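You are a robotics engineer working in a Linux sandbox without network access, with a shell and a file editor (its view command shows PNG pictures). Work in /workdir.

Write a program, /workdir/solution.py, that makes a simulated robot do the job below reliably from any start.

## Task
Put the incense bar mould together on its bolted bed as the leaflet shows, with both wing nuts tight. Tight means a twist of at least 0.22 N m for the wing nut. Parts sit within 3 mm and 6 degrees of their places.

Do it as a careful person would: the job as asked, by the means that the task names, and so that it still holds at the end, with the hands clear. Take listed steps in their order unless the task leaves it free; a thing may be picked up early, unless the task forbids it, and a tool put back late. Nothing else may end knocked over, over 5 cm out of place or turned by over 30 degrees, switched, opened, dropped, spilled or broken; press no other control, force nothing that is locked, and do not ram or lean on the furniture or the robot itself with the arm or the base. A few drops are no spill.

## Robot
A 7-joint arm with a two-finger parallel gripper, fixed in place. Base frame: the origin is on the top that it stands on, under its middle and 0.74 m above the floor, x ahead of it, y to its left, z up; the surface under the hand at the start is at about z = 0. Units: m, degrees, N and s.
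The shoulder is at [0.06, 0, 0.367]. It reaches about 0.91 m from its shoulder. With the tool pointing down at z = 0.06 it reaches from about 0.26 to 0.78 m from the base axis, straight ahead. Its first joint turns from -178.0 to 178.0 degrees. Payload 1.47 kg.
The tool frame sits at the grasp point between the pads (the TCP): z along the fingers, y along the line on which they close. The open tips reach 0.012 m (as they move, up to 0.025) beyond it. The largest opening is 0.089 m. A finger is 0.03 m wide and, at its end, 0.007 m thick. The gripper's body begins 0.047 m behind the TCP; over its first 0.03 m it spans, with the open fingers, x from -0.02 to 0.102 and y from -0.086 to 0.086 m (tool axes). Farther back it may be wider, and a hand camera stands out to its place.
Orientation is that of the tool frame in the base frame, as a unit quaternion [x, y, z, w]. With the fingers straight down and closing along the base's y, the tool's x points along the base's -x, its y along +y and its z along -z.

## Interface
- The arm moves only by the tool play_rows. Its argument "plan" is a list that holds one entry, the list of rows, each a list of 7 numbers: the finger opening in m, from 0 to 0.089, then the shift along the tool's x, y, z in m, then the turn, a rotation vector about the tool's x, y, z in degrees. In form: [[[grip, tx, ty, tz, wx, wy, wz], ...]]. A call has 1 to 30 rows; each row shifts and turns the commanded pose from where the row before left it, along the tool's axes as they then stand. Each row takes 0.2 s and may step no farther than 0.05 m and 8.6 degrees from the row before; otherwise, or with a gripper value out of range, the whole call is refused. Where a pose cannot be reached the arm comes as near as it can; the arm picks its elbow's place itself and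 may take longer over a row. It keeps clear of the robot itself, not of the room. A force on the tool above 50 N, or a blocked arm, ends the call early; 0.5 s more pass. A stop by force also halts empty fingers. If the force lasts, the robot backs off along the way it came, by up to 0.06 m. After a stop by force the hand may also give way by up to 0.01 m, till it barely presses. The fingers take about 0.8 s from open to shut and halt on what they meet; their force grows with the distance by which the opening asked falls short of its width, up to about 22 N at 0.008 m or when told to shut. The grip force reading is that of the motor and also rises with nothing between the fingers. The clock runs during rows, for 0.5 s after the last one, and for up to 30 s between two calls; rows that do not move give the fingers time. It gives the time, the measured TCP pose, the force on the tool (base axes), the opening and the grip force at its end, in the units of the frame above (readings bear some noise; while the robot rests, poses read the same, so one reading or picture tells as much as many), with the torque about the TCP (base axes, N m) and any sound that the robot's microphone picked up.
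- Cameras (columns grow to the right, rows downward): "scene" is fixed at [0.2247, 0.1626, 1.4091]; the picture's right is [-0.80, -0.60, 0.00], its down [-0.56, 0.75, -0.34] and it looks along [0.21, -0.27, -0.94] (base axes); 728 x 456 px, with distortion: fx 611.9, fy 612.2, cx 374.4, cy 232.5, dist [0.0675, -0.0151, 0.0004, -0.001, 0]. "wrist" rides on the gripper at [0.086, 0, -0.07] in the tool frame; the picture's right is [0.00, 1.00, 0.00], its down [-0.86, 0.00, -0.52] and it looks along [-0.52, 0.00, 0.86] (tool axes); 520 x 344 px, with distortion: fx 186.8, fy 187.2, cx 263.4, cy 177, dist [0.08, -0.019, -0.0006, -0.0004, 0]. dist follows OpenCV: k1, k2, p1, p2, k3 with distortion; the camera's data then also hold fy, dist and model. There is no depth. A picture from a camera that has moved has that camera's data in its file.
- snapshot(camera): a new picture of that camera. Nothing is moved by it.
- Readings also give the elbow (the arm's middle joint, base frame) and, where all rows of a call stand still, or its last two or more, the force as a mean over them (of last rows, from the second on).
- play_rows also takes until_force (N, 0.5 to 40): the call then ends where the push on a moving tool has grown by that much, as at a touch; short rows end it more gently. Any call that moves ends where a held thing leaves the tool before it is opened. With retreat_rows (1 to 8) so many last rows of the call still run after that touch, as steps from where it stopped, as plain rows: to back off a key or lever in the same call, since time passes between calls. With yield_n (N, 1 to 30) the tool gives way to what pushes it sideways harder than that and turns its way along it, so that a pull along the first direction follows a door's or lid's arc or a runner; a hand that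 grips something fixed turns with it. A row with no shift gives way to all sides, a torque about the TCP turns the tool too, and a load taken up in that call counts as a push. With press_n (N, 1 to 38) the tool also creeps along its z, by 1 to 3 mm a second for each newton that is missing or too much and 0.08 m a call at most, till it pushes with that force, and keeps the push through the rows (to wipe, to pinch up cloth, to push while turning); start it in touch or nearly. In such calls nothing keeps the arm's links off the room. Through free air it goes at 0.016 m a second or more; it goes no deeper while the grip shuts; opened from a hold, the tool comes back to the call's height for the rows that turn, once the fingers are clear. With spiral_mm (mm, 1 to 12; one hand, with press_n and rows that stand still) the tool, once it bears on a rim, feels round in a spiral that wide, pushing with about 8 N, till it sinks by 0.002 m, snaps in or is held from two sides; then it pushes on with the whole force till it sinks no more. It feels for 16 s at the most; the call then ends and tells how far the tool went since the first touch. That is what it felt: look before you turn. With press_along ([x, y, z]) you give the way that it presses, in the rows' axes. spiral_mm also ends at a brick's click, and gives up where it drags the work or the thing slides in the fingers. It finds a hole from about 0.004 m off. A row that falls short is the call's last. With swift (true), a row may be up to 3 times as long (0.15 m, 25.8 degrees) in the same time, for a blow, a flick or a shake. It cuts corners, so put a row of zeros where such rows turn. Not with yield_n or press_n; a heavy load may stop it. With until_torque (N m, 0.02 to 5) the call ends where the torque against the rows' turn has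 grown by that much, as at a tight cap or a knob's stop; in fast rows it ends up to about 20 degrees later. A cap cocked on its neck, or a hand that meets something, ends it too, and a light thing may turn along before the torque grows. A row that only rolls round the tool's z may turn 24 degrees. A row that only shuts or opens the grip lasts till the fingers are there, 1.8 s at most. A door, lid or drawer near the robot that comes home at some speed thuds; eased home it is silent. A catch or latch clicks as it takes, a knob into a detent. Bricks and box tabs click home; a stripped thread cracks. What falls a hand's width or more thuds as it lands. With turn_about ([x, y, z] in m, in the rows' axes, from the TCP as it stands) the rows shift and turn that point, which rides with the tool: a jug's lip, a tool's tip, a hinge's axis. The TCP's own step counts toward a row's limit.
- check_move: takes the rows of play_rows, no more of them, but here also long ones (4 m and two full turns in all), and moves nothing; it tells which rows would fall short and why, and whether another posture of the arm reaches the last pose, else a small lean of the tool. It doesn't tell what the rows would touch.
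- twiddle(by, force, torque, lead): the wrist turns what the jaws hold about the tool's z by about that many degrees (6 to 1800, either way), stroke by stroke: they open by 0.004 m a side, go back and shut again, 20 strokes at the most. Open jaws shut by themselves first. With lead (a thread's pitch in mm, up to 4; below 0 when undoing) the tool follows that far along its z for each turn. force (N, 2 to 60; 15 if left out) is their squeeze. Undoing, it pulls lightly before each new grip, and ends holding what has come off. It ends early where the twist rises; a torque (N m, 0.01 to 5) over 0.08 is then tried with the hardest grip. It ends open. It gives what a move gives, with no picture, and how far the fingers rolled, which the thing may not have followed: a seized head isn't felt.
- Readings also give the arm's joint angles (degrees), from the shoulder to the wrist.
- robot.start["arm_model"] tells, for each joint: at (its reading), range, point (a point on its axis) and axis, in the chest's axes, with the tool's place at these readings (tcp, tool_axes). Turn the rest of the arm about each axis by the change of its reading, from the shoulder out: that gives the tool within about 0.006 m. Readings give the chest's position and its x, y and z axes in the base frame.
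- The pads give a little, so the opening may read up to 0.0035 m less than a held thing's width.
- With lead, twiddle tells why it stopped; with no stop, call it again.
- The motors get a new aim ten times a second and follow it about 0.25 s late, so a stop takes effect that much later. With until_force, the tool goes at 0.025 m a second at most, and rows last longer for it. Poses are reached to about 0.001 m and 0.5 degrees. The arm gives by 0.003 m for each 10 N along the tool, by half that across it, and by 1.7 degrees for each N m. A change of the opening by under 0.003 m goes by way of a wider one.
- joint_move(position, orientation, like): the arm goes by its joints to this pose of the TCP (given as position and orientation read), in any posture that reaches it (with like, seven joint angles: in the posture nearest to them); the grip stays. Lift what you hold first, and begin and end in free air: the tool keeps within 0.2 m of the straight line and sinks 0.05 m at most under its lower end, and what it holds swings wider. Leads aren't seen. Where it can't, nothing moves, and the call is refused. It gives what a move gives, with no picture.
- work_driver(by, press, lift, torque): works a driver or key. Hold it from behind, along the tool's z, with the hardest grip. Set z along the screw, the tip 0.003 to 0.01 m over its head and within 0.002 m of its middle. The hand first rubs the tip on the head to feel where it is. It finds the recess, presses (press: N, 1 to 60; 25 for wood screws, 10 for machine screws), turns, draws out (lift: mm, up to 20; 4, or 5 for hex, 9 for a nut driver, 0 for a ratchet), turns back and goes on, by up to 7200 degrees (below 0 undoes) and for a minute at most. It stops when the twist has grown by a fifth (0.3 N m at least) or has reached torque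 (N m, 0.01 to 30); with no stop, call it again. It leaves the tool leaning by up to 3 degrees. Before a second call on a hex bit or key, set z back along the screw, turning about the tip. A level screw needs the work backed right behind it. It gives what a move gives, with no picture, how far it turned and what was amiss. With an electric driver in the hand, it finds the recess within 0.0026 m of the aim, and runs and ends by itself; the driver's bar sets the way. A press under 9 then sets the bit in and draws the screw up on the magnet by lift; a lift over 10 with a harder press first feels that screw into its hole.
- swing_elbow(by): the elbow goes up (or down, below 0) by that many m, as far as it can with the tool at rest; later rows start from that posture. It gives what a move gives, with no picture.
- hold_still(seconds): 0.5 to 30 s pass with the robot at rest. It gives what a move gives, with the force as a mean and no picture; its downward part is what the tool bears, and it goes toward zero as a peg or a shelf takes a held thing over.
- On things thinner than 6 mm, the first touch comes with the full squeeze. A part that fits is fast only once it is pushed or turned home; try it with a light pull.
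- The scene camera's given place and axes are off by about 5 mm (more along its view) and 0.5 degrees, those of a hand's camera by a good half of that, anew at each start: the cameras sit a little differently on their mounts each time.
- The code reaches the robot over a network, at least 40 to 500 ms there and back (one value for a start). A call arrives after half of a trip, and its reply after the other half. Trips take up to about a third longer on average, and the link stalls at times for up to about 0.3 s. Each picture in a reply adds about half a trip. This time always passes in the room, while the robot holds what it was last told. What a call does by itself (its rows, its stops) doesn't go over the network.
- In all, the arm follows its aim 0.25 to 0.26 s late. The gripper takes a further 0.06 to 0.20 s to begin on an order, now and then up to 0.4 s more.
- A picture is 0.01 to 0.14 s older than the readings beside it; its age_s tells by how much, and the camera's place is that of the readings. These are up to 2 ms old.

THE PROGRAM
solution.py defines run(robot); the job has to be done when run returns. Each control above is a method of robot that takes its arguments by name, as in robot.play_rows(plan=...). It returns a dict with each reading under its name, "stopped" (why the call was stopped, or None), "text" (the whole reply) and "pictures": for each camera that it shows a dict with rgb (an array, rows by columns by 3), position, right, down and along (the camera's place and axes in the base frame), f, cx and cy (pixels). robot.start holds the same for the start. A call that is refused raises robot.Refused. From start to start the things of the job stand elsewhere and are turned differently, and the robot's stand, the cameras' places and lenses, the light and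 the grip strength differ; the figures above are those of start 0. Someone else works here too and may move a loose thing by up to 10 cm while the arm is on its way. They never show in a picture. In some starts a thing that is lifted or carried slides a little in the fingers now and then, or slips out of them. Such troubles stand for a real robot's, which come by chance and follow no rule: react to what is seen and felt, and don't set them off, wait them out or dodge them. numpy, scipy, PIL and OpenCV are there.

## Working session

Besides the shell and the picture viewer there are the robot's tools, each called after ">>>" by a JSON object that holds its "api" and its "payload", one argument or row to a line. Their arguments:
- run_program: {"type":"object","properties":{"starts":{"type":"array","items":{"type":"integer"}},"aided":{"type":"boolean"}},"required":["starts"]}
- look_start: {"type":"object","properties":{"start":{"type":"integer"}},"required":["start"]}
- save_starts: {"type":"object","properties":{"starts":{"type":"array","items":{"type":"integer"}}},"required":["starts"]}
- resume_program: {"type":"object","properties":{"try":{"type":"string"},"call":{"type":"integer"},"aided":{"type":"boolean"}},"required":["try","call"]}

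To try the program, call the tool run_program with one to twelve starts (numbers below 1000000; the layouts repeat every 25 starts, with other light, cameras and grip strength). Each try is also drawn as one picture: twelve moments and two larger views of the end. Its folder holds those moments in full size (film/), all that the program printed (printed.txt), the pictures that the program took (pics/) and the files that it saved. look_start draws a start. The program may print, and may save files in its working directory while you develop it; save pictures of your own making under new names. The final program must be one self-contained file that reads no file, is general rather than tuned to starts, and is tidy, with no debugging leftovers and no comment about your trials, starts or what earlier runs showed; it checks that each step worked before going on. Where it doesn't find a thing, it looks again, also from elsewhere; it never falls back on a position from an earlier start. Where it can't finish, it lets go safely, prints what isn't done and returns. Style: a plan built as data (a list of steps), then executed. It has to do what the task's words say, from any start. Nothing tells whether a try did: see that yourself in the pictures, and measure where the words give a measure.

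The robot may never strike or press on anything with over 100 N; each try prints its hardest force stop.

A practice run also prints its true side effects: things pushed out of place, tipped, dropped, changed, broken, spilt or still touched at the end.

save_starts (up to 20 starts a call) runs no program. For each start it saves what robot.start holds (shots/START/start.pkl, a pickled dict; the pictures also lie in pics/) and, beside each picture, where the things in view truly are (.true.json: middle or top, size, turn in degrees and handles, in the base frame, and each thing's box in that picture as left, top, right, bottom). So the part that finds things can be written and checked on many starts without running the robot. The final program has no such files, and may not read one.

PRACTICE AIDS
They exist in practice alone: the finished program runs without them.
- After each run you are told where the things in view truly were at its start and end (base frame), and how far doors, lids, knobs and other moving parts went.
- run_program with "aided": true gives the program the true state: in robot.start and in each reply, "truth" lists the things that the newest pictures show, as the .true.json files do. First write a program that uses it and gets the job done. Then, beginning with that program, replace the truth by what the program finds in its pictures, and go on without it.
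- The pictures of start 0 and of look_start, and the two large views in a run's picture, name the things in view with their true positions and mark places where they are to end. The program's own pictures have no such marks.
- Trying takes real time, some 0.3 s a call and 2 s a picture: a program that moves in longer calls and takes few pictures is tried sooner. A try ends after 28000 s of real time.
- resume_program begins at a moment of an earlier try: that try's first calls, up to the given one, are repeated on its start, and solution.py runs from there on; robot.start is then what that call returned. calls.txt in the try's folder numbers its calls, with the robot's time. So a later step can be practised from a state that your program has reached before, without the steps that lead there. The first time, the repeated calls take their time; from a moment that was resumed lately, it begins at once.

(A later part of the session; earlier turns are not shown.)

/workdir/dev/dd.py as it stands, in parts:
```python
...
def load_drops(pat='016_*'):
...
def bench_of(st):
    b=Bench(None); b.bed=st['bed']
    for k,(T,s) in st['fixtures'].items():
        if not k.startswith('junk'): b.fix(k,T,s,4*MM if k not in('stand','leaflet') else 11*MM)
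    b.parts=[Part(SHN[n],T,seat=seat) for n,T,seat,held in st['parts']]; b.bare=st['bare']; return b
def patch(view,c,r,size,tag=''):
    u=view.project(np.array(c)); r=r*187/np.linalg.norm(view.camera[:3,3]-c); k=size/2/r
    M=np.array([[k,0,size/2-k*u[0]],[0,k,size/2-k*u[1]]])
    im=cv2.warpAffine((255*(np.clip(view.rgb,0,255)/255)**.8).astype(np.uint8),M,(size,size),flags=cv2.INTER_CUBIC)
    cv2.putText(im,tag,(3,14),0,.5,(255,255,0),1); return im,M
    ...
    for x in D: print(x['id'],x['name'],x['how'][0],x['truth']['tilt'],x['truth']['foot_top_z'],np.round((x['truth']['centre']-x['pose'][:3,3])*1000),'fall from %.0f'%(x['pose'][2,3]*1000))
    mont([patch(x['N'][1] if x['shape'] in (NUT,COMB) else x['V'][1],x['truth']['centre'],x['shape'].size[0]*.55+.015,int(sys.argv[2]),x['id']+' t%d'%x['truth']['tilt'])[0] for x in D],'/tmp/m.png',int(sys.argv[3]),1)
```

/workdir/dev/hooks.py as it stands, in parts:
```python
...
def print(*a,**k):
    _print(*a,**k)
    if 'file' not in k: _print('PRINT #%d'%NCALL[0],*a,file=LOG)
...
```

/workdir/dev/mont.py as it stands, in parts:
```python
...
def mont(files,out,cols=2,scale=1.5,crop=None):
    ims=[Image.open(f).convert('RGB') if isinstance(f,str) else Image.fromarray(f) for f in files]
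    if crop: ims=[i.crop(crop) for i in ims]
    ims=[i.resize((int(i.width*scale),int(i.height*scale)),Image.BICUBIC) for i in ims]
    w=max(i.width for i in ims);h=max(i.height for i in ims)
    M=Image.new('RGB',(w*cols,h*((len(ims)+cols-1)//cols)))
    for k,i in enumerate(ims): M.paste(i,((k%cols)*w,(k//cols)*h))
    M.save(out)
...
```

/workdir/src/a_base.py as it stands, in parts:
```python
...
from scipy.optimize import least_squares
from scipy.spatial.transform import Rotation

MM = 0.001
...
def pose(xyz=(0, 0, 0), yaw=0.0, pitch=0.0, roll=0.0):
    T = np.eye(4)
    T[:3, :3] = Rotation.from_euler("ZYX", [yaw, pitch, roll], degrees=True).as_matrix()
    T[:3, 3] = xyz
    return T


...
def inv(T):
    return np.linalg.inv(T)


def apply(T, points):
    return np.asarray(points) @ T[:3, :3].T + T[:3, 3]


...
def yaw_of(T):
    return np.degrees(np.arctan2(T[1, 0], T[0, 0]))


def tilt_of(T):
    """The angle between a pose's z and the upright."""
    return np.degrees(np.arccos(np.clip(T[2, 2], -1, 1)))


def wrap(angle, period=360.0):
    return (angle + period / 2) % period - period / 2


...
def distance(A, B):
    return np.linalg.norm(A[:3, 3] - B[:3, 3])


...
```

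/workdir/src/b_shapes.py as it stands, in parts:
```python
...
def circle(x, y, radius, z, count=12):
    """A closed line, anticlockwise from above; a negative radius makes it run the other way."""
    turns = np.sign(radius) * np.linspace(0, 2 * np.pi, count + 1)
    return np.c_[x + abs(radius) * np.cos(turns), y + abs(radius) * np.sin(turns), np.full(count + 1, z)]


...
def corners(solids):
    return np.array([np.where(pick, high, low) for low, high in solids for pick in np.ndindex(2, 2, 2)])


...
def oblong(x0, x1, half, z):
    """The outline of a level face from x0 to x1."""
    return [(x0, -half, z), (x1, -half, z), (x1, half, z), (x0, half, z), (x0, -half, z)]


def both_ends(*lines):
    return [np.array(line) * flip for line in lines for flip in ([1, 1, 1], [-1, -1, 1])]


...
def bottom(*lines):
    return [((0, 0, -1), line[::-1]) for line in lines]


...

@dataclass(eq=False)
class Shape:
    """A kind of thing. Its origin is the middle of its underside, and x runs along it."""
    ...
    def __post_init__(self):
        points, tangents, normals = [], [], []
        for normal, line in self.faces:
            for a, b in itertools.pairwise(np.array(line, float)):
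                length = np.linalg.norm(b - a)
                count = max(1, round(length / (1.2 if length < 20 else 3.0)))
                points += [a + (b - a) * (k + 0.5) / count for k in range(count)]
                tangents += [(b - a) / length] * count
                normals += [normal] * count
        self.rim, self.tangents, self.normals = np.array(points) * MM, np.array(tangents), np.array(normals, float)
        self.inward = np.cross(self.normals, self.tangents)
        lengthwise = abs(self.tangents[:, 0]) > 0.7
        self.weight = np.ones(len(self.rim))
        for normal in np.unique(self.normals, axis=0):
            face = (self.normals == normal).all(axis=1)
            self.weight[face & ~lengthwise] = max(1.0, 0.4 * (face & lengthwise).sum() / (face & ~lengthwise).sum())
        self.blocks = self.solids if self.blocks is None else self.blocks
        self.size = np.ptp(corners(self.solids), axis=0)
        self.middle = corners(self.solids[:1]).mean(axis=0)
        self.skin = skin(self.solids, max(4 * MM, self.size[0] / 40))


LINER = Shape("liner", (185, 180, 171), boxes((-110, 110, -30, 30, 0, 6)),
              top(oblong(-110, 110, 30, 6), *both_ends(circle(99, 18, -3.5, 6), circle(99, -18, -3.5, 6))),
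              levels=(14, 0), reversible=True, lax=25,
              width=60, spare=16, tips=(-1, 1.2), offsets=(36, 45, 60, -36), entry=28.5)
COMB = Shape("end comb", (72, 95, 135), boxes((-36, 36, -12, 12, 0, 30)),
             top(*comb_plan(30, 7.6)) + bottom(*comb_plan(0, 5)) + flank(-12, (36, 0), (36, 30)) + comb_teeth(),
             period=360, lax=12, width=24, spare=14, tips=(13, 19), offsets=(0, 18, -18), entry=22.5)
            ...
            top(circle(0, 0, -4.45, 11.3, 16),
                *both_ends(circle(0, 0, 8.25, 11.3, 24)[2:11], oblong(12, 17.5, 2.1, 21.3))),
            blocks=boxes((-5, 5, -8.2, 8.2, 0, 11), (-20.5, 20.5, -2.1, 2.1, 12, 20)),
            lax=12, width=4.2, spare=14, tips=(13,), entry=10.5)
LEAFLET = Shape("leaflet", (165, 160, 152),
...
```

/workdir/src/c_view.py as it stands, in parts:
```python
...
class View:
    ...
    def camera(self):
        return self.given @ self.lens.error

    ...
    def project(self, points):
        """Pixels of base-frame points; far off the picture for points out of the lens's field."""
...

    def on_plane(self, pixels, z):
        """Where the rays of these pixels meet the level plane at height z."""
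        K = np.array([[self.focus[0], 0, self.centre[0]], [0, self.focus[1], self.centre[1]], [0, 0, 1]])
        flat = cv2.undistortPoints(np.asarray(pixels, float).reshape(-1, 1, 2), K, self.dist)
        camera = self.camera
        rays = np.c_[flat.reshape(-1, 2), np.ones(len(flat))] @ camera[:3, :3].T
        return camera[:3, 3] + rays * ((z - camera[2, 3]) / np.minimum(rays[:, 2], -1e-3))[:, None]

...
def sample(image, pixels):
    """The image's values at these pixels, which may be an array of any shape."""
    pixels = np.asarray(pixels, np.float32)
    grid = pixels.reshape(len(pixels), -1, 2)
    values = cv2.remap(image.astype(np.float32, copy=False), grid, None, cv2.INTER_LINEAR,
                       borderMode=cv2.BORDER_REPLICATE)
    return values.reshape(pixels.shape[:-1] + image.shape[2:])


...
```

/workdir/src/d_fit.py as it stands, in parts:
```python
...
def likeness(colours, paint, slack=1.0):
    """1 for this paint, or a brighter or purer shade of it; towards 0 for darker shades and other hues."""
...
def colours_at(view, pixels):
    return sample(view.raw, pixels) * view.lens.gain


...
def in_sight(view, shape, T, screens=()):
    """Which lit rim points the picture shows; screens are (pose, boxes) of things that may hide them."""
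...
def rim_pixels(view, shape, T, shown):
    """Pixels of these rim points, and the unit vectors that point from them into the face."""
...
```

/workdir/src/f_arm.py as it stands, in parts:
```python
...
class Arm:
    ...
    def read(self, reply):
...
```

View /tmp/m.png

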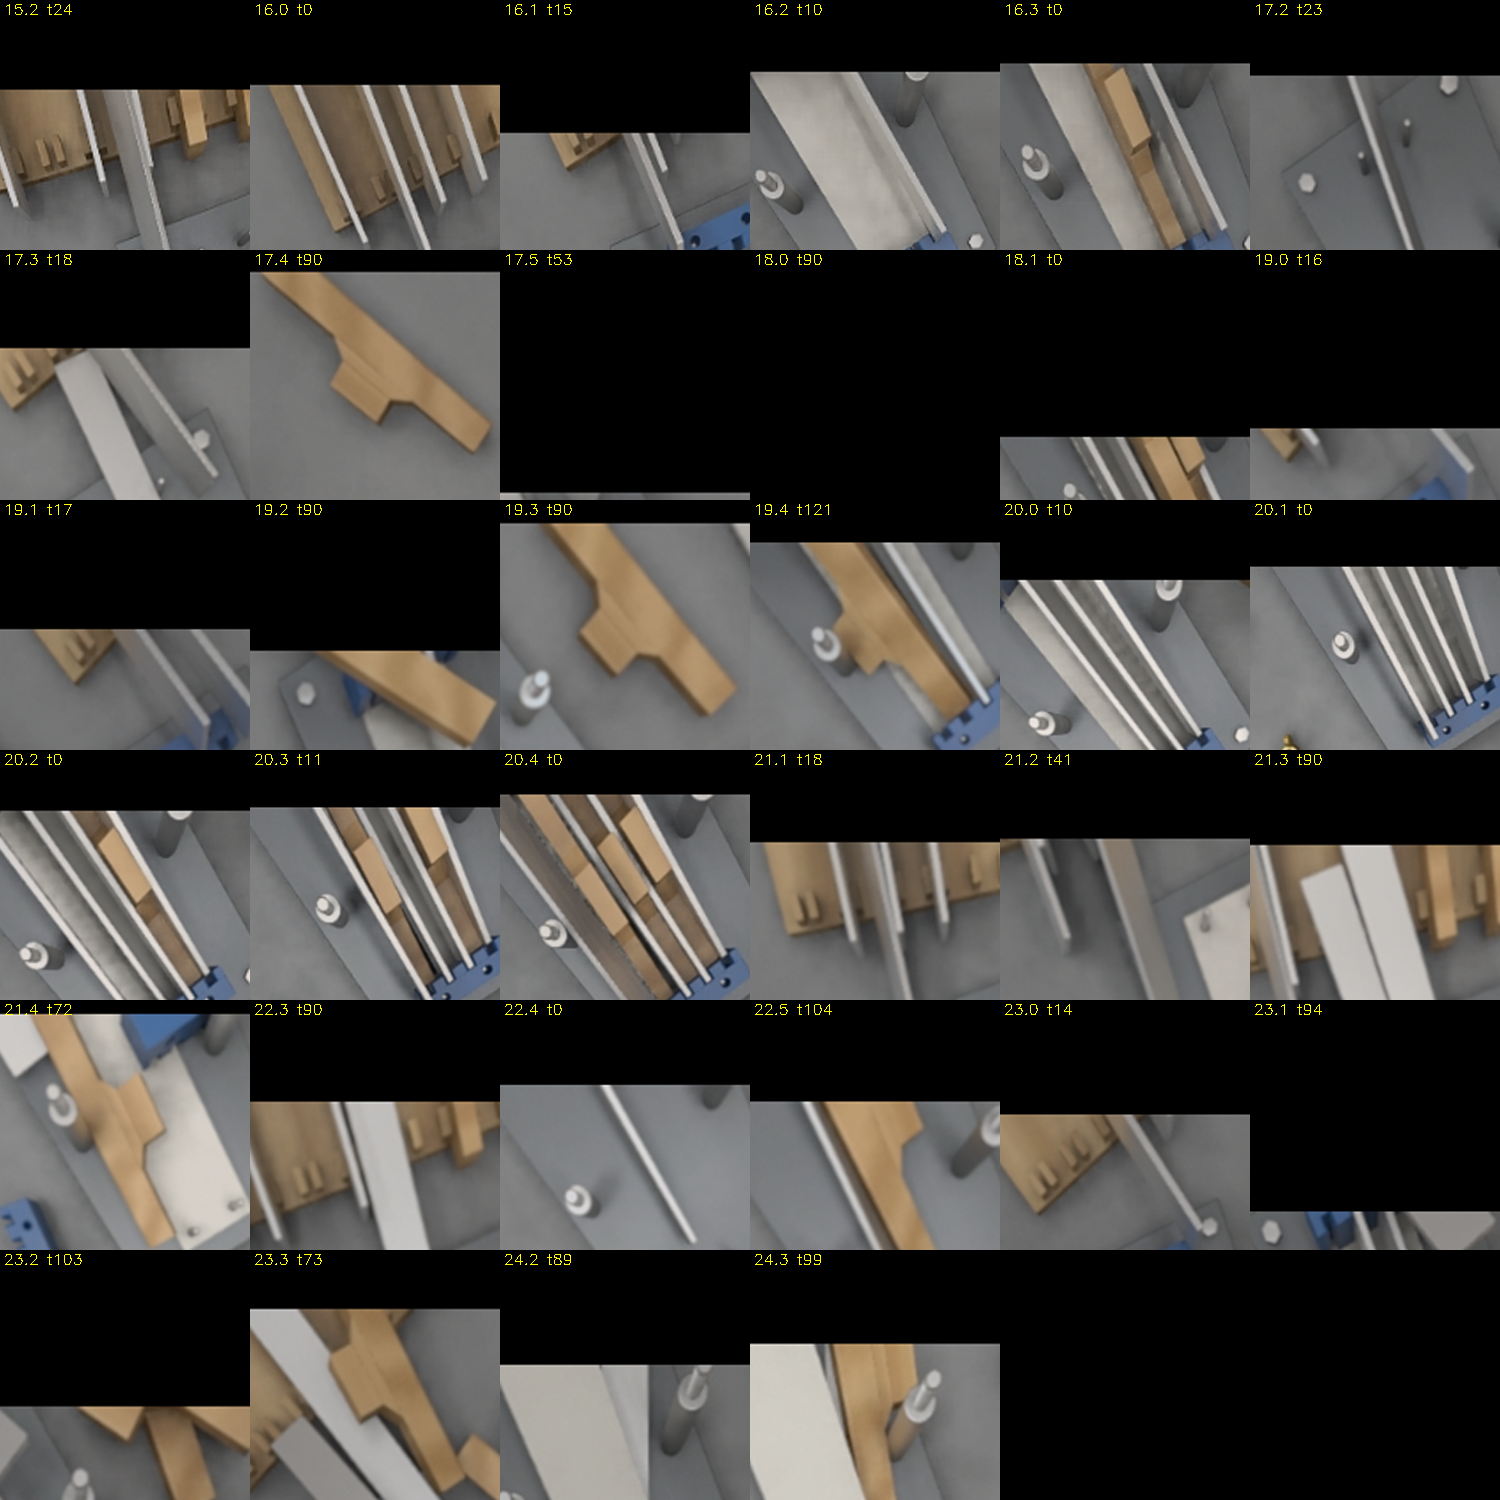

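```bash
cd /workdir && sed -i "s/x\['N'\]\[1\] if x\['shape'\] in (NUT,COMB) else x\['V'\]\[1\]/x['N'][0] if x['shape'] in (NUT,COMB) else x['V'][0]/" dev/dd.py && python dev/dd.py "wing nut,end comb,press bar,liner" 200 7
```

```text
15.0 liner f 5 [0.01, 0.031] [-25. -14. -91.] fall from 112
15.1 end comb f 90 [0.0, 0.024] [ 27.  38. -70.] fall from 82
15.3 wing nut f 0 [0.0, 0.022] [-10.  -7. -23.] fall from 34
16.4 press bar f 0 [0.0, 0.012] [ -2.   3. -90.] fall from 96
16.5 wing nut f 0 [0.0, 0.022] [-13.   3. -45.] fall from 56
16.6 wing nut f 0 [0.0, 0.022] [-22.  14. -25.] fall from 36
17.0 liner f 6 [0.011, 0.024] [-18. -28. -92.] fall from 109
17.1 end comb f 12 [0.012, 0.058] [ 15. -12. -57.] fall from 92
17.6 press bar f 5 [0.012, 0.037] [-14.  -5. -86.] fall from 110
17.7 wing nut f 0 [0.012, 0.034] [ 34. -42. -88.] fall from 111
18.2 press bar f 0 [0.0, 0.012] [-24.   8. -43.] fall from 49
18.3 wing nut f 80 [0.017, 0.064] [  1. -21. -74.] fall from 114
18.4 wing nut f 0 [0.012, 0.034] [-11.   4. -39.] fall from 62
19.5 press bar f 159 [0.0, 0.064] [-66.  50. -82.] fall from 114
19.6 wing nut f 90 [-0.006, 0.022] [  11.   81. -101.] fall from 109
20.5 press bar f 180 [0.0, 0.012] [ -60.  -57. -108.] fall from 114
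20.6 wing nut f 0 [0.0, 0.022] [ -7. -11. -25.] fall from 36
21.0 end comb f 90 [0.012, 0.045] [-73. -41. -27.] fall from 56
21.5 press bar f 0 [0.0, 0.012] [-26.  -1. -48.] fall from 54
21.6 wing nut f 0 [0.0, 0.022] [-43.  17. -24.] fall from 35
21.7 wing nut f 65 [0.002, 0.046] [ 20.  10. -29.] fall from 53
22.0 liner f 16 [0.0, 0.022] [-14.  -9. -96.] fall from 107
22.1 end comb f 54 [0.0, 0.037] [-44.   6. -33.] fall from 52
22.2 end comb f 0 [0.0, 0.03] [ -70.  -27. -428.] fall from 443
22.6 wing nut f 0 [0.012, 0.034] [ -5. -21. -31.] fall from 54
22.7 wing nut f 0 [0.012, 0.034] [ -4.   2. -88.] fall from 111
23.4 press bar f 0 [0.0, 0.012] [ -14.    0. -117.] fall from 123
24.0 end comb f 15 [0.012, 0.047] [  4. -30. -59.] fall from 89
24.1 end comb f 90 [0.0, 0.024] [ 69.  24. -99.] fall from 111
24.4 press bar f 0 [0.0, 0.012] [-10. -43. -28.] fall from 34
24.5 wing nut f 180 [0.012, 0.034] [-31. -29. -44.] fall from 67
24.6 wing nut f 0 [0.012, 0.034] [ 10. -27. -91.] fall from 114
```

View /tmp/m.png

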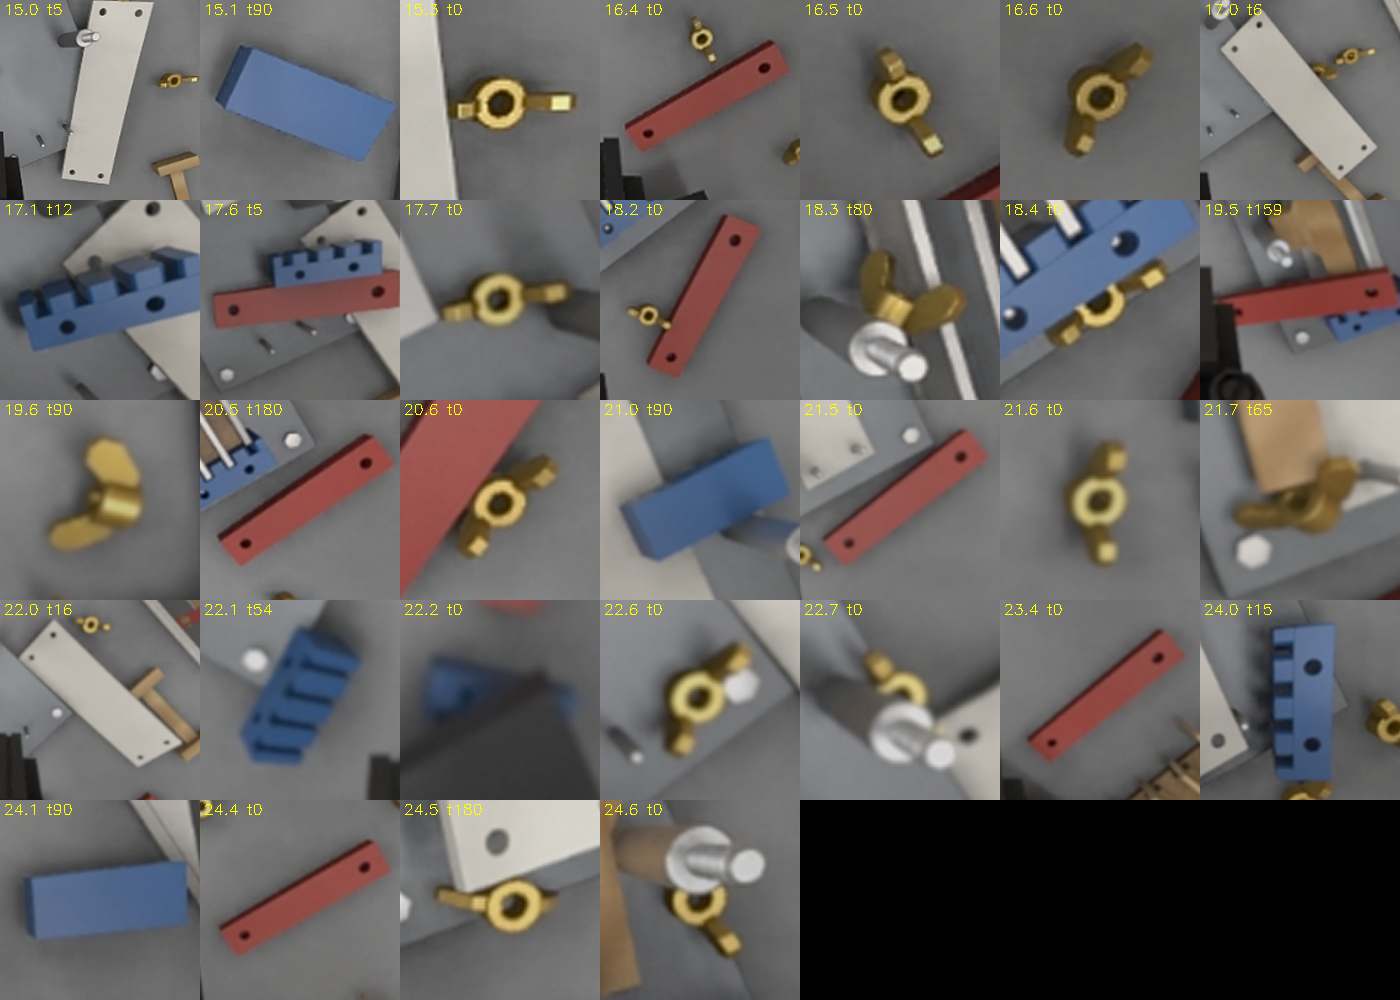

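```bash
cd /workdir && cat > dev/t23.py <<'E'
exec(open('/workdir/dev/dd.py').read().split("if __name__")[0])
x=[x for x in load_drops('016_start19') if x['id']=='19.6'][0]; t=x['truth']; print(t)
ims=[]
for v in x['N']:
    g=np.arange(-28,28,.125)*MM; G=np.stack([*np.meshgrid(g,-g),np.zeros((len(g),)*2)],-1)
    T=pose(t['centre'],t['yaw']); im=(255*(np.clip(colours_at(v,v.project(apply(T,G))),0,255)/255)**.8).astype(np.uint8)
    for k in range(-25,26,5):
        p=int((k+28)*8); im[p,::4]=(255,255,255) if k else (255,0,0); im[::4,p]=(255,255,255) if k else (255,0,0)
    ims.append(im); print(apply(inv(T),v.camera[:3,3]))
mont(ims,'/tmp/m.png',3,1)
E
python dev/t23.py; grep -B12 -A3 'PRINT' runs/016_start24/log.txt | cut -c1-220 | head -40
```

```text
{'name': 'wing nut', 'centre': [0.383, -0.158, 0.008], 'size': [0.041, 0.017, 0.022], 'yaw': 152.0, 'tilt': 90, 'foot_top_z': [-0.006, 0.022]}
[-0.014  -0.0773  0.1888]
[0.0445 0.0018 0.189 ]
[-0.0207  0.0799  0.1907]
  #27 t81 play n4 d[-0.  0. 12.] r[ 0.  0. -0.] {'until_force': 5} p [433.5 205.5  34.8] F [-0.7, 1.0, -0.2] T [0.02, 0.01, 0.03] w76.0 J [ -4  35  27 133 -46  21 -30]
  #28 t83 play n2 d[0. 0. 0.] r[0. 0. 0.]  p [433.4 205.4  34.1] F [0.3, 0.6, 0.5] T [0.04, 0.03, -0.03] w60.1 J [ -4  35  27 133 -46  21 -30] mean force: [0.19, 0.11, -0.04]
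  #29 t85 play n4 d[  0.    0.1 -18. ] r[ 0. -0.  0.] {'until_force': 15} p [432.6 206.1  53. ] F [0.3, -1.0, -1.2] T [0.02, 0.0, 0.03] w60.1 J [ -7  32  30 134 -43  23 -33]
  #30 t90 play n21 d[ 219.  -155.9  -23.9] r[ 0.3 -0.   3. ]  p [270.6 420.6  75. ] F [0.3, 0.0, 0.9] T [0.0, -0.05, -0.02] w68.6 J [ 25  35  37 125 -40  32   2]
  #31 t90 play n2 d[0. 0. 0.] r[0. 0. 0.]  p [270.3 420.5  75.3] F [0.0, -0.9, 0.0] T [0.02, -0.02, 0.01] w68.6 J [ 24  35  37 126 -40  32   2] mean force: [0.16, 0.28, 0.16]
  #32 t92 play n3 d[ -0.   -0.1 -50. ] r[-0.  0. -0.]  p [271.6 420.5 126. ] F [0.2, 1.1, 0.4] T [0.01, 0.02, -0.02] w68.6 J [ 19  28  44 127 -33  37  -3]
  #33 t94 play n2 d[0. 0. 0.] r[0. 0. 0.]  p [271.7 420.7 126.4] F [-0.1, 0.4, 0.9] T [-0.01, -0.02, -0.01] w0.0 J [ 19  28  44 127 -33  37  -4] mean force: [-0.06, -0.04, 0.07]
  #34 t95 play n6 d[ -25.7 -107.4  -87.7] r[-2.3 17.8 14. ]  p [158.  393.7 206.8] F [-0.1, 0.4, 0.0] T [0.04, 0.01, 0.0] w0.0 J [ 23 -15  59 154  36  18 -26]
  #36 t98 play n9 d[-117.5   86.4  -39.6] r[-3.8 -5.  13.9]  p [196.  250.2 212.1] F [0.1, 0.3, 0.4] T [0.0, -0.01, 0.02] w0.0 J [ 32 -43  38 172  42  38 -29]
  #38 t100 play n9 d[115.3  91.6  37. ] r[-4.2  4.9 14.1]  p [339.4 296.8 207.2] F [0.1, 0.3, 0.2] T [0.0, -0.02, 0.02] w0.0 J [  2 -12  49 155  27  17 -20]
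  #40 t103 play n11 d[ -38.7 -178.1   61.5] r[  7.8  -0.5 -24.2]  p [180.5 375.9 137.4] F [0.5, 0.6, -0.7] T [0.0, 0.0, -0.01] w0.0 J [ 25   7  38 155 -48   2  38]
  #42 t106 play n6 d[-92.9  60.    0.6] r[-2.5 -2.4  9.3]  p [201.4 297.2 116.6] F [0.7, 1.1, -0.4] T [0.01, 0.01, -0.04] w0.0 J [ 11   2  55 170   8  -6  -7] stops so far: 1 stopped in row 6: the arm was blocked (arm ne
PRINT #42 liner the hand did not get there (stopped in row 6: the arm was blocked (arm near the robot's body); the commanded pose is now the measured one)
  #43 t108 play n3 d[ 10.7  -0.5 -38.5] r[-0.  0.  0.]  p [202.2 297.7 158.4] F [0.1, 0.9, 0.0] T [-0.04, 0.0, 0.01] w0.0 J [ 18 -17  59 166  58  14 -42] stops so far: 1
STEP drop first end comb
choose
```

View /tmp/m.png

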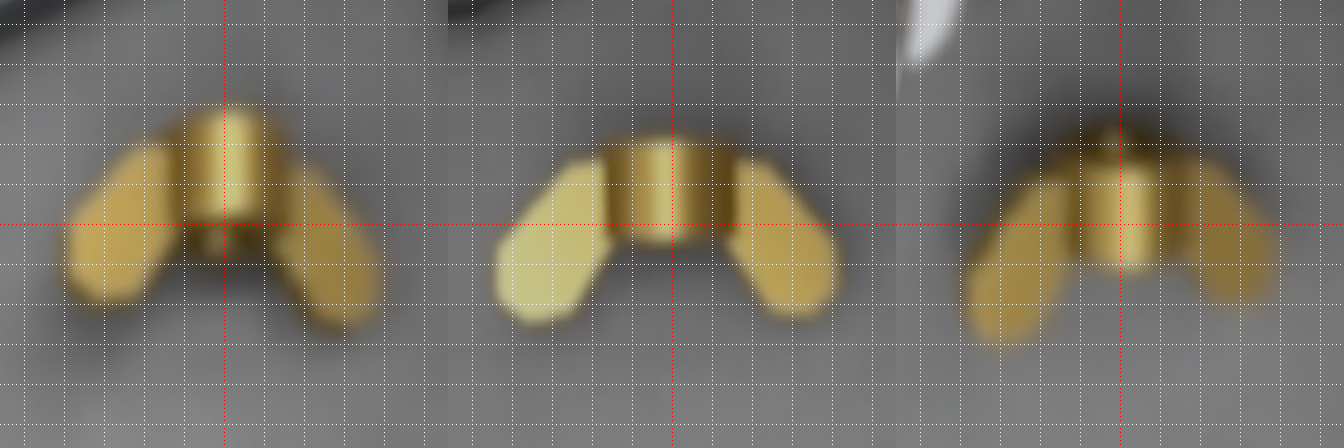

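```bash
cd /workdir && python - <<'E'
p='src/b_shapes.py'; s=open(p).read()
s=s.replace('''@dataclass(eq=False)
class Shape:''','''def wings():
    blade = [(8.2, 3), (11.5, 3), (20.3, 14), (20.3, 18.7), (17.5, 21.3), (12.5, 21.3), (8.2, 13)]
    lines = [[(x, -2.1, z) for x, z in blade], [(-x, -2.1, z) for x, z in blade[::-1]],
             [(-4, -7.8, 0), (4, -7.8, 0)], [(4, -7.8, 11.3), (-4, -7.8, 11.3)]]
    return [((0, -side, 0), np.array(line) * [side, side, 1]) for line in lines for side in (1, -1)]


@dataclass(eq=False)
class Shape:''')
s=s.replace('''oblong(12, 17.5, 2.1, 21.3))),
''','''oblong(12, 17.5, 2.1, 21.3)))
            + wings() + bottom(circle(0, 0, -4.45, 0, 16), circle(0, 0, 8.25, 0, 24)),
''')
open(p,'w').write(s)
E
cat > src/e_locate.py <<'E'
# ---------------------------------------------------------------- finding parts that lie anyhow

SECTORS = 16
FLIP = pose(roll=180)


def loose_edges(view, shape, known):
    """The picture's edges that have this shape's paint on one side and belong to none of the known parts.

    Gives, for each direction of that side, how far each pixel of an ideal lens is from such an edge.
    """
    rgb = cv2.GaussianBlur(view.rgb, (0, 0), 0.6)
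    rows, columns = np.nonzero(cv2.Canny(np.clip(rgb, 0, 255).astype(np.uint8), 20, 30, L2gradient=True))
    slopes = cv2.Sobel(rgb, -1, 1, 0) + 1j * cv2.Sobel(rgb, -1, 0, 1)
    angles = np.angle((slopes[rows, columns] ** 2).sum(axis=1)) / 2
    angles, pixels = np.r_[angles, angles + np.pi], np.tile(np.c_[columns, rows], (2, 1))
    normals = np.c_[np.cos(angles), np.sin(angles)]
    inside, outside = (colours_at(view, pixels + side * normals) for side in (1.1, -1.1))
    keep = likeness(inside, shape.paint, 1.5) ** 2 * (1 - likeness(outside, inside)) > 0.07
    for part in known:
        rim, inward = rim_pixels(view, part.shape, part.pose, in_sight(view, part.shape, part.pose))
        keep &= cKDTree(np.c_[rim, 2 * inward]).query(np.c_[pixels, 2 * normals], distance_upper_bound=2.2)[0] > 2.2
    ideal = np.clip(np.round(view.rays(pixels[keep])[:, :2] * view.focus + view.centre), 0, view.size - 1).astype(int)
    maps = np.ones((SECTORS, *view.size[::-1]), np.uint8)
    for sector, image in enumerate(maps):
        facing = abs(wrap(np.degrees(angles[keep]) - 360 * sector / SECTORS)) < 22
        image[ideal[facing, 1], ideal[facing, 0]] = 0
    return np.array([cv2.distanceTransform(image, cv2.DIST_L2, 3) for image in maps])


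def outline_scores(shape, turns, middles, views, maps, tolerance):
    """How well the upper face of each pose lies on those edges; tolerance is in pixels."""
    face = (turns[:, 2] @ shape.sides.T).argmax(axis=1)
    outlines = (shape.outlines[face] @ turns.transpose(0, 2, 1).astype(np.float32)).reshape(len(face), 2, -1, 3)
    outlines[:, 0] += middles[:, None]
    score = 0
    for view, distances in zip(views, maps):
        camera = view.camera.astype(np.float32)
        x, y, z = ((outlines[:, 0] - camera[:3, 3]).reshape(-1, 3) @ camera[:3, :3]).T
        dx, dy, dz = (outlines[:, 1].reshape(-1, 3) @ camera[:3, :3]).T
        sector = np.round(np.arctan2(x * dz - z * dx, z * dy - y * dz) * (SECTORS / 2 / np.pi)).astype(int) % SECTORS
        column, row = (np.clip(q / z * f + c + 0.5, 0, end - 1).astype(int)
                       for q, f, c, end in zip((x, y), view.focus, view.centre, view.size))
        score += np.maximum(1 - (distances[sector, row, column] / tolerance) ** 2, 0).reshape(len(face), -1).mean(axis=1)
    return score / len(views) * (np.einsum("ij,ij->i", turns[:, 2], shape.sides[face]) > 0.6)


def likely_poses(shape, views, known, expected, rng):
    """Scatters poses round the expected one, and lets the best of them climb onto the pictures' edges."""
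    maps = [loose_edges(view, shape, known) for view in views]
    count = 60000
    scatter = rng.choice([0.15, 0.5, 1.0], (count, 1))
    angles = rng.normal(size=(count, 3)) * scatter * [150, 20, 25] + [yaw_of(expected), 0, 0]
    angles[:, 2] += rng.choice([0, 0, 90, -90, 180 * (not shape.reversible)], count)
    turns = Rotation.from_euler("ZYX", angles, degrees=True).as_matrix()
    middles = np.c_[expected[:2, 3] + rng.normal(size=(count, 2)) * scatter * 0.08, rng.uniform(0, 0.075, count)]
    pixel = np.mean([distance(view.camera, expected) / view.focus[0] for view in views])
    lever = np.hypot(shape.size[[1, 0, 0]], shape.size[[2, 2, 1]]) / 2
    for tolerance, keep, trials, rounds in ((7, 2000, 8, 3), (4.5, 500, 12, 5), (3, 120, 25, 8), (2, 40, 40, 8)):
        scores = outline_scores(shape, turns, middles, views, maps, tolerance)
        order = np.argsort(-scores)
        bins = np.round(np.c_[middles / (8 * MM), turns[:, :, 0] * 8, turns[:, :, 2] * 3][order])
        best = order[np.sort(np.unique(bins, axis=0, return_index=True)[1])[:keep]]
        turns, middles, scores = turns[best], middles[best], scores[best]
        for _ in range(rounds):
            size = (len(best), trials, 6)
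            steps = rng.normal(size=size) * tolerance * pixel * rng.choice([0, 0.25, 0.6, 1.5], size)
            steps[..., 0] *= rng.choice([1, shape.size[0] / 0.04], size[:2])
            moved = middles[:, None] + steps[..., :3] @ turns.transpose(0, 2, 1)
            turned = turns[:, None] @ Rotation.from_rotvec(steps[..., 3:].reshape(-1, 3) / lever).as_matrix().reshape(*size[:2], 3, 3)
            tried = outline_scores(shape, turned.reshape(-1, 3, 3), moved.reshape(-1, 3), views, maps, tolerance).reshape(size[:2])
            better = np.nonzero(tried.max(axis=1) > scores)[0]
            pick = better, tried[better].argmax(axis=1)
            turns[better], middles[better], scores[better] = turned[pick], moved[pick], tried[pick]
    for k in np.argsort(-scores):
        T = pose(middles[k])
        T[:3, :3] = turns[k]
        yield T @ pose(-shape.middle), scores[k]
E
python - <<'E'
p='/workdir/src/b_shapes.py'; s=open(p).read()
s=s.replace('''        self.weight = np.ones(len(self.rim))
        for normal in np.unique(self.normals, axis=0):
            face = (self.normals == normal).all(axis=1)
            self.weight[face & ~lengthwise] = max(1.0, 0.4 * (face & lengthwise).sum() / (face & ~lengthwise).sum())
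        self.blocks = self.solids if self.blocks is None else self.blocks
        self.size = np.ptp(corners(self.solids), axis=0)
        self.middle = corners(self.solids[:1]).mean(axis=0)
''','''        self.blocks = self.solids if self.blocks is None else self.blocks
        self.size = np.ptp(corners(self.solids), axis=0)
        self.middle = corners(self.solids[:1]).mean(axis=0)
        self.sides, self.weight, outlines = np.unique(self.normals, axis=0), np.ones(len(self.rim)), []
        for normal in self.sides:
            face = (self.normals == normal).all(axis=1)
            self.weight[face & ~lengthwise] = max(1.0, 0.4 * (face & lengthwise).sum() / (face & ~lengthwise).sum())
            share = np.cumsum(self.weight * face)
            few = np.searchsorted(share, (np.arange(40) + 0.5) / 40 * share[-1])
            outlines.append(np.vstack([self.rim[few] - self.middle, self.tangents[few]]))
        self.outlines = np.array(outlines, np.float32)     # for each side: 40 points of its rim, then their tangents
''')
open(p,'w').write(s)
p='/workdir/src/c_view.py'; s=open(p).read()
s=s.replace('''    def on_plane(self, pixels, z):
        """Where the rays of these pixels meet the level plane at height z."""
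        K = np.array([[self.focus[0], 0, self.centre[0]], [0, self.focus[1], self.centre[1]], [0, 0, 1]])
        flat = cv2.undistortPoints(np.asarray(pixels, float).reshape(-1, 1, 2), K, self.dist)
        camera = self.camera
        rays = np.c_[flat.reshape(-1, 2), np.ones(len(flat))] @ camera[:3, :3].T
''','''    def rays(self, pixels):
        """The directions of these pixels, in the camera's axes."""
        K = np.array([[self.focus[0], 0, self.centre[0]], [0, self.focus[1], self.centre[1]], [0, 0, 1]])
        flat = cv2.undistortPoints(np.asarray(pixels, float).reshape(-1, 1, 2), K, self.dist)
        return np.c_[flat.reshape(-1, 2), np.ones(len(flat))]

    def on_plane(self, pixels, z):
        """Where the rays of these pixels meet the level plane at height z."""
        camera = self.camera
        rays = self.rays(pixels) @ camera[:3, :3].T
''')
open(p,'w').write(s)
p='/workdir/src/a_base.py'; s=open(p).read()
s=s.replace("from scipy.spatial.transform","from scipy.spatial import cKDTree\nfrom scipy.spatial.transform")
open(p,'w').write(s)
E
cat > dev/t24.py <<'E'
exec(open('/workdir/dev/dd.py').read().split("if __name__")[0])
import time
cv2.setNumThreads(1)
def err(x,T):
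    sh=x['shape']; t=x['truth']; c=apply(T,[0,0,sh.size[2]/2]); tl=tilt_of(T); tt=t['tilt']
    if sh.reversible: tl,tt=min(tl,180-tl),min(tt,180-tt)
    return np.linalg.norm(c-t['centre'])*1000,tl-tt
if __name__=='__main__':
  D=[x for x in load_drops() if x['name'] in sys.argv[1].split(',')]
  for x in D:
    b=bench_of(x['st']); sh=x['shape']; t0=time.time(); V=x['V']
    C=list(likely_poses(sh,V,b.parts,x['pose'],np.random.default_rng(0))); t1=time.time()
    E=[err(x,T) for T,s in C]; ok=[k for k,e in enumerate(E) if e[0]<5]
    print(x['id'],sh.name[:4],'t%d'%x['truth']['tilt'],'%.1fs'%(t1-t0),'best %.2f e%.1f %.0f'%(C[0][1],*E[0]),('| first ok #%d %.2f e%.1f %.0f'%(ok[0],C[ok[0]][1],*E[ok[0]])) if ok and ok[0] else '' if ok else '| NONE',flush=True)
E
export OMP_NUM_THREADS=1 OPENBLAS_NUM_THREADS=1; (python dev/t24.py "wall,rammer" > /tmp/a0.txt 2>&1 & python dev/t24.py "wing nut,end comb,press bar,liner" > /tmp/a1.txt 2>&1; wait; paste /tmp/a0.txt /tmp/a1.txt | expand -t 70)
```

```text
Traceback (most recent call last):                                    15.0 line t5 3.5s best 0.78 e0.6 0 
  File "/workdir/dev/t24.py", line 12, in <module>                    15.1 end  t90 2.8s best 0.93 e2.2 -6 
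    C=list(likely_poses(sh,V,b.parts,x['pose'],np.random.default_rng(0))); t1=time.time()                                                   15.3 wing t0 2.7s best 0.96 e10.0 174 | NONE
  File "<string>", line 700, in likely_poses                          16.4 pres t0 2.7s best 0.91 e1.5 4 
  File "<string>", line 668, in loose_edges                           16.5 wing t0 2.9s best 0.95 e10.2 174 | NONE
  File "<string>", line 668, in <genexpr>                             16.6 wing t0 3.2s best 0.91 e10.9 170 | NONE
  File "<string>", line 428, in colours_at                            17.0 line t6 3.0s best 0.83 e1.6 1 
  File "<string>", line 382, in sample                                17.1 end  t12 3.1s best 0.66 e1.6 -0 
cv2.error: OpenCV(4.12.0) /io/opencv/modules/imgproc/src/imgwarp.cpp:1713: error: (-215:Assertion failed) dst.cols < SHRT_MAX && dst.rows < SHRT_MAX && src.cols < SHRT_MAX && src.rows < SHRT_MAX in function 'remap'                                                                  17.6 pres t5 3.0s best 0.82 e0.7 1 
                                                                      17.7 wing t0 2.8s best 0.60 e10.0 178 | NONE
                                                                      18.2 pres t0 3.0s best 0.85 e2.0 3 
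                                                                      18.3 wing t80 3.0s best 0.46 e190.1 -77 | NONE
                                                                      18.4 wing t0 3.9s best 0.79 e9.7 169 | first ok #4 0.79 e1.1 2
                                                                      19.5 pres t159 3.4s best 0.76 e1.7 -1 
                                                                      19.6 wing t90 3.1s best 0.84 e54.6 74 | first ok #25 0.81 e0.8 2
                                                                      20.5 pres t180 2.9s best 0.91 e1.4 3 
                                                                      20.6 wing t0 2.7s best 0.94 e11.2 156 | NONE
                                                                      Traceback (most recent call last):
                                                                        File "/workdir/dev/t24.py", line 12, in <module>
                                                                          C=list(likely_poses(sh,V,b.parts,x['pose'],np.random.default_rng(0))); t1=time.time()
                                                                        File "<string>", line 700, in likely_poses
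                                                                        File "<string>", line 668, in loose_edges
                                                                        File "<string>", line 668, in <genexpr>
                                                                        File "<string>", line 428, in colours_at
                                                                        File "<string>", line 382, in sample
                                                                      cv2.error: OpenCV(4.12.0) /io/opencv/modules/imgproc/src/imgwarp.cpp:1713: error: (-215:Assertion failed) dst.cols < SHRT_MAX && dst.rows < SHRT_MAX && src.cols < SHRT_MAX && src.rows < SHRT_MAX in function 'remap'
                                                                      
```

```bash
cd /workdir && python - <<'E'
p='/workdir/src/c_view.py'; s=open(p).read()
s=s.replace('''    pixels = np.asarray(pixels, np.float32)
    grid = pixels.reshape(len(pixels), -1, 2)
    values = cv2.remap(image.astype(np.float32, copy=False), grid, None, cv2.INTER_LINEAR,
                       borderMode=cv2.BORDER_REPLICATE)
    return values.reshape(pixels.shape[:-1] + image.shape[2:])
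''','''    pixels = np.asarray(pixels, np.float32)
    grid = np.resize(pixels, (pixels.size // 512 + 1, 256, 2))
    values = cv2.remap(image.astype(np.float32, copy=False), grid, None, cv2.INTER_LINEAR,
                       borderMode=cv2.BORDER_REPLICATE)
    return np.resize(values, pixels.shape[:-1] + image.shape[2:])
''')
open(p,'w').write(s)
p='/workdir/src/e_locate.py'; s=open(p).read()
s=s.replace('''        best = order[np.sort(np.unique(bins, axis=0, return_index=True)[1])[:keep]]
''','''        order = order[np.sort(np.unique(bins, axis=0, return_index=True)[1])]
        face = (turns[order, 2] @ shape.sides.T).argmax(axis=1)
        best = np.concatenate([order[face == k][:keep // len(shape.sides)] for k in range(len(shape.sides))])
''')
open(p,'w').write(s)
p='/workdir/src/b_shapes.py'; s=open(p).read()
s=s.replace("bottom(circle(0, 0, -4.45, 0, 16), circle(0, 0, 8.25, 0, 24)),","bottom(circle(0, 0, -4.45, 0, 16), *both_ends(circle(0, 0, 8.25, 0, 24)[2:11], [(9, -2.1, 3), (20, -2.1, 14), (20, 2.1, 14), (9, 2.1, 3)])),")
open(p,'w').write(s)
E
cat > dev/par.sh <<'E'
export OMP_NUM_THREADS=1 OPENBLAS_NUM_THREADS=1; (python $1 "wall,rammer" $2 > /tmp/a0.txt 2>&1 & python $1 "wing nut,end comb,press bar,liner" $2 > /tmp/a1.txt 2>&1; wait; cat /tmp/a0.txt /tmp/a1.txt )
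E
sh dev/par.sh dev/t24.py
```

```text
15.2 wall t24 3.3s best 0.56 e1.1 -1 
16.0 wall t0 3.8s best 0.79 e3.8 18 
16.1 wall t15 3.8s best 0.64 e58.6 1 | first ok #7 0.59 e0.8 -0
16.2 wall t10 3.6s best 0.79 e0.9 1 
16.3 ramm t0 3.1s best 0.75 e1.6 1 
17.2 wall t23 2.9s best 0.75 e6.5 -22 | first ok #2 0.75 e1.1 7
17.3 wall t18 3.2s best 0.93 e62.9 64 | first ok #24 0.74 e2.7 -11
17.4 ramm t90 3.1s best 0.93 e0.6 -3 
17.5 ramm t53 3.1s best 0.89 e283.5 37 | first ok #2 0.46 e1.2 -1
18.0 ramm t90 3.7s best 0.62 e2.0 -2 
18.1 ramm t0 3.1s best 0.51 e0.8 1 
19.0 wall t16 3.0s best 0.63 e3.1 2 
19.1 wall t17 2.9s best 0.71 e28.5 -2 | first ok #1 0.70 e4.8 3
19.2 ramm t90 3.4s best 0.66 e1.6 -3 
19.3 ramm t90 3.2s best 0.91 e1.5 -1 
19.4 ramm t121 3.1s best 0.73 e2.2 -2 
20.0 wall t10 3.5s best 0.79 e3.0 7 
20.1 wall t0 3.7s best 0.71 e67.8 38 | first ok #2 0.69 e3.9 12
20.2 ramm t0 3.4s best 0.61 e280.3 160 | first ok #1 0.40 e0.5 2
20.3 ramm t11 3.4s best 0.56 e1.5 -1 
20.4 ramm t0 3.2s best 0.72 e25.9 11 | NONE
21.1 wall t18 3.8s best 0.66 e8.3 2 | first ok #2 0.65 e1.3 -6
21.2 wall t41 3.0s best 0.65 e83.2 -22 | first ok #4 0.55 e2.2 3
21.3 wall t90 4.0s best 0.93 e82.9 -2 | first ok #21 0.78 e1.2 -2
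21.4 ramm t72 4.4s best 0.86 e0.4 -2 
22.3 wall t90 3.2s best 0.71 e1.0 -3 
22.4 wall t0 3.2s best 0.76 e3.7 11 
22.5 ramm t104 2.9s best 0.79 e1.1 -3 
23.0 wall t14 3.6s best 0.75 e3.3 4 
23.1 wall t94 3.3s best 0.61 e0.9 1 
23.2 ramm t103 3.6s best 0.66 e1.4 -5 
23.3 ramm t73 3.0s best 0.80 e1.6 -2 
24.2 wall t89 3.0s best 0.49 e248.0 -66 | first ok #9 0.46 e1.1 -2
24.3 ramm t99 2.6s best 0.68 e1.2 -1 
15.0 line t5 3.1s best 0.78 e0.6 0 
15.1 end  t90 3.5s best 0.91 e1.0 3 
15.3 wing t0 3.0s best 0.90 e1.3 3 
16.4 pres t0 3.3s best 0.91 e1.5 1 
16.5 wing t0 2.9s best 0.88 e1.1 2 
16.6 wing t0 2.9s best 0.81 e1.1 3 
17.0 line t6 3.5s best 0.83 e1.6 1 
17.1 end  t12 4.3s best 0.67 e1.1 1 
17.6 pres t5 2.8s best 0.82 e1.6 -0 
17.7 wing t0 3.0s best 0.53 e1.2 10 
18.2 pres t0 3.0s best 0.85 e1.7 1 
18.3 wing t80 3.0s best 0.48 e188.7 -75 | first ok #14 0.23 e5.0 -41
18.4 wing t0 2.8s best 0.79 e1.2 3 
19.5 pres t159 3.0s best 0.76 e1.3 -0 
19.6 wing t90 3.1s best 0.82 e0.7 -0 
20.5 pres t180 3.1s best 0.92 e1.5 1 
20.6 wing t0 3.2s best 0.87 e1.4 5 
21.0 end  t90 3.2s best 0.86 e1.2 4 
21.5 pres t0 2.9s best 0.92 e0.9 6 
21.6 wing t0 3.1s best 0.83 e1.0 2 
21.7 wing t65 3.1s best 0.81 e82.5 -63 | first ok #25 0.38 e3.0 -0
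22.0 line t16 3.7s best 0.86 e1.3 -1 
22.1 end  t54 3.5s best 0.64 e2.5 2 
22.2 end  t0 3.6s best 0.72 e191.2 120 | NONE
22.6 wing t0 3.0s best 0.83 e1.7 2 
22.7 wing t0 3.6s best 0.78 e96.1 2 | first ok #7 0.59 e1.4 4
23.4 pres t0 3.4s best 0.88 e1.0 1 
24.0 end  t15 4.0s best 0.81 e0.6 4 
24.1 end  t90 3.0s best 0.83 e162.7 -75 | first ok #20 0.60 e2.0 -4
24.4 pres t0 3.5s best 0.91 e1.0 2 
24.5 wing t180 3.1s best 0.63 e11.8 -162 | first ok #10 0.58 e3.2 -12
24.6 wing t0 3.3s best 0.77 e0.8 2 
```

```bash
cd /workdir && cat > dev/t25.py <<'E'
exec(open('/workdir/dev/dd.py').read().split("if __name__")[0])
D=[x for x in load_drops() if x['id'] in sys.argv[1].split(',')]
ims=[]
for x in D:
    for v in (x['V'][0],x['V'][2],x['N'][0],x['N'][2]): ims.append(patch(v,x['truth']['centre'],.1,370,x['id']+' t%d'%x['truth']['tilt'])[0])
mont(ims,'/tmp/m.png',4,1)
E
python dev/t25.py 15.2,16.0,21.1,19.0
```

```text
(no output)
```

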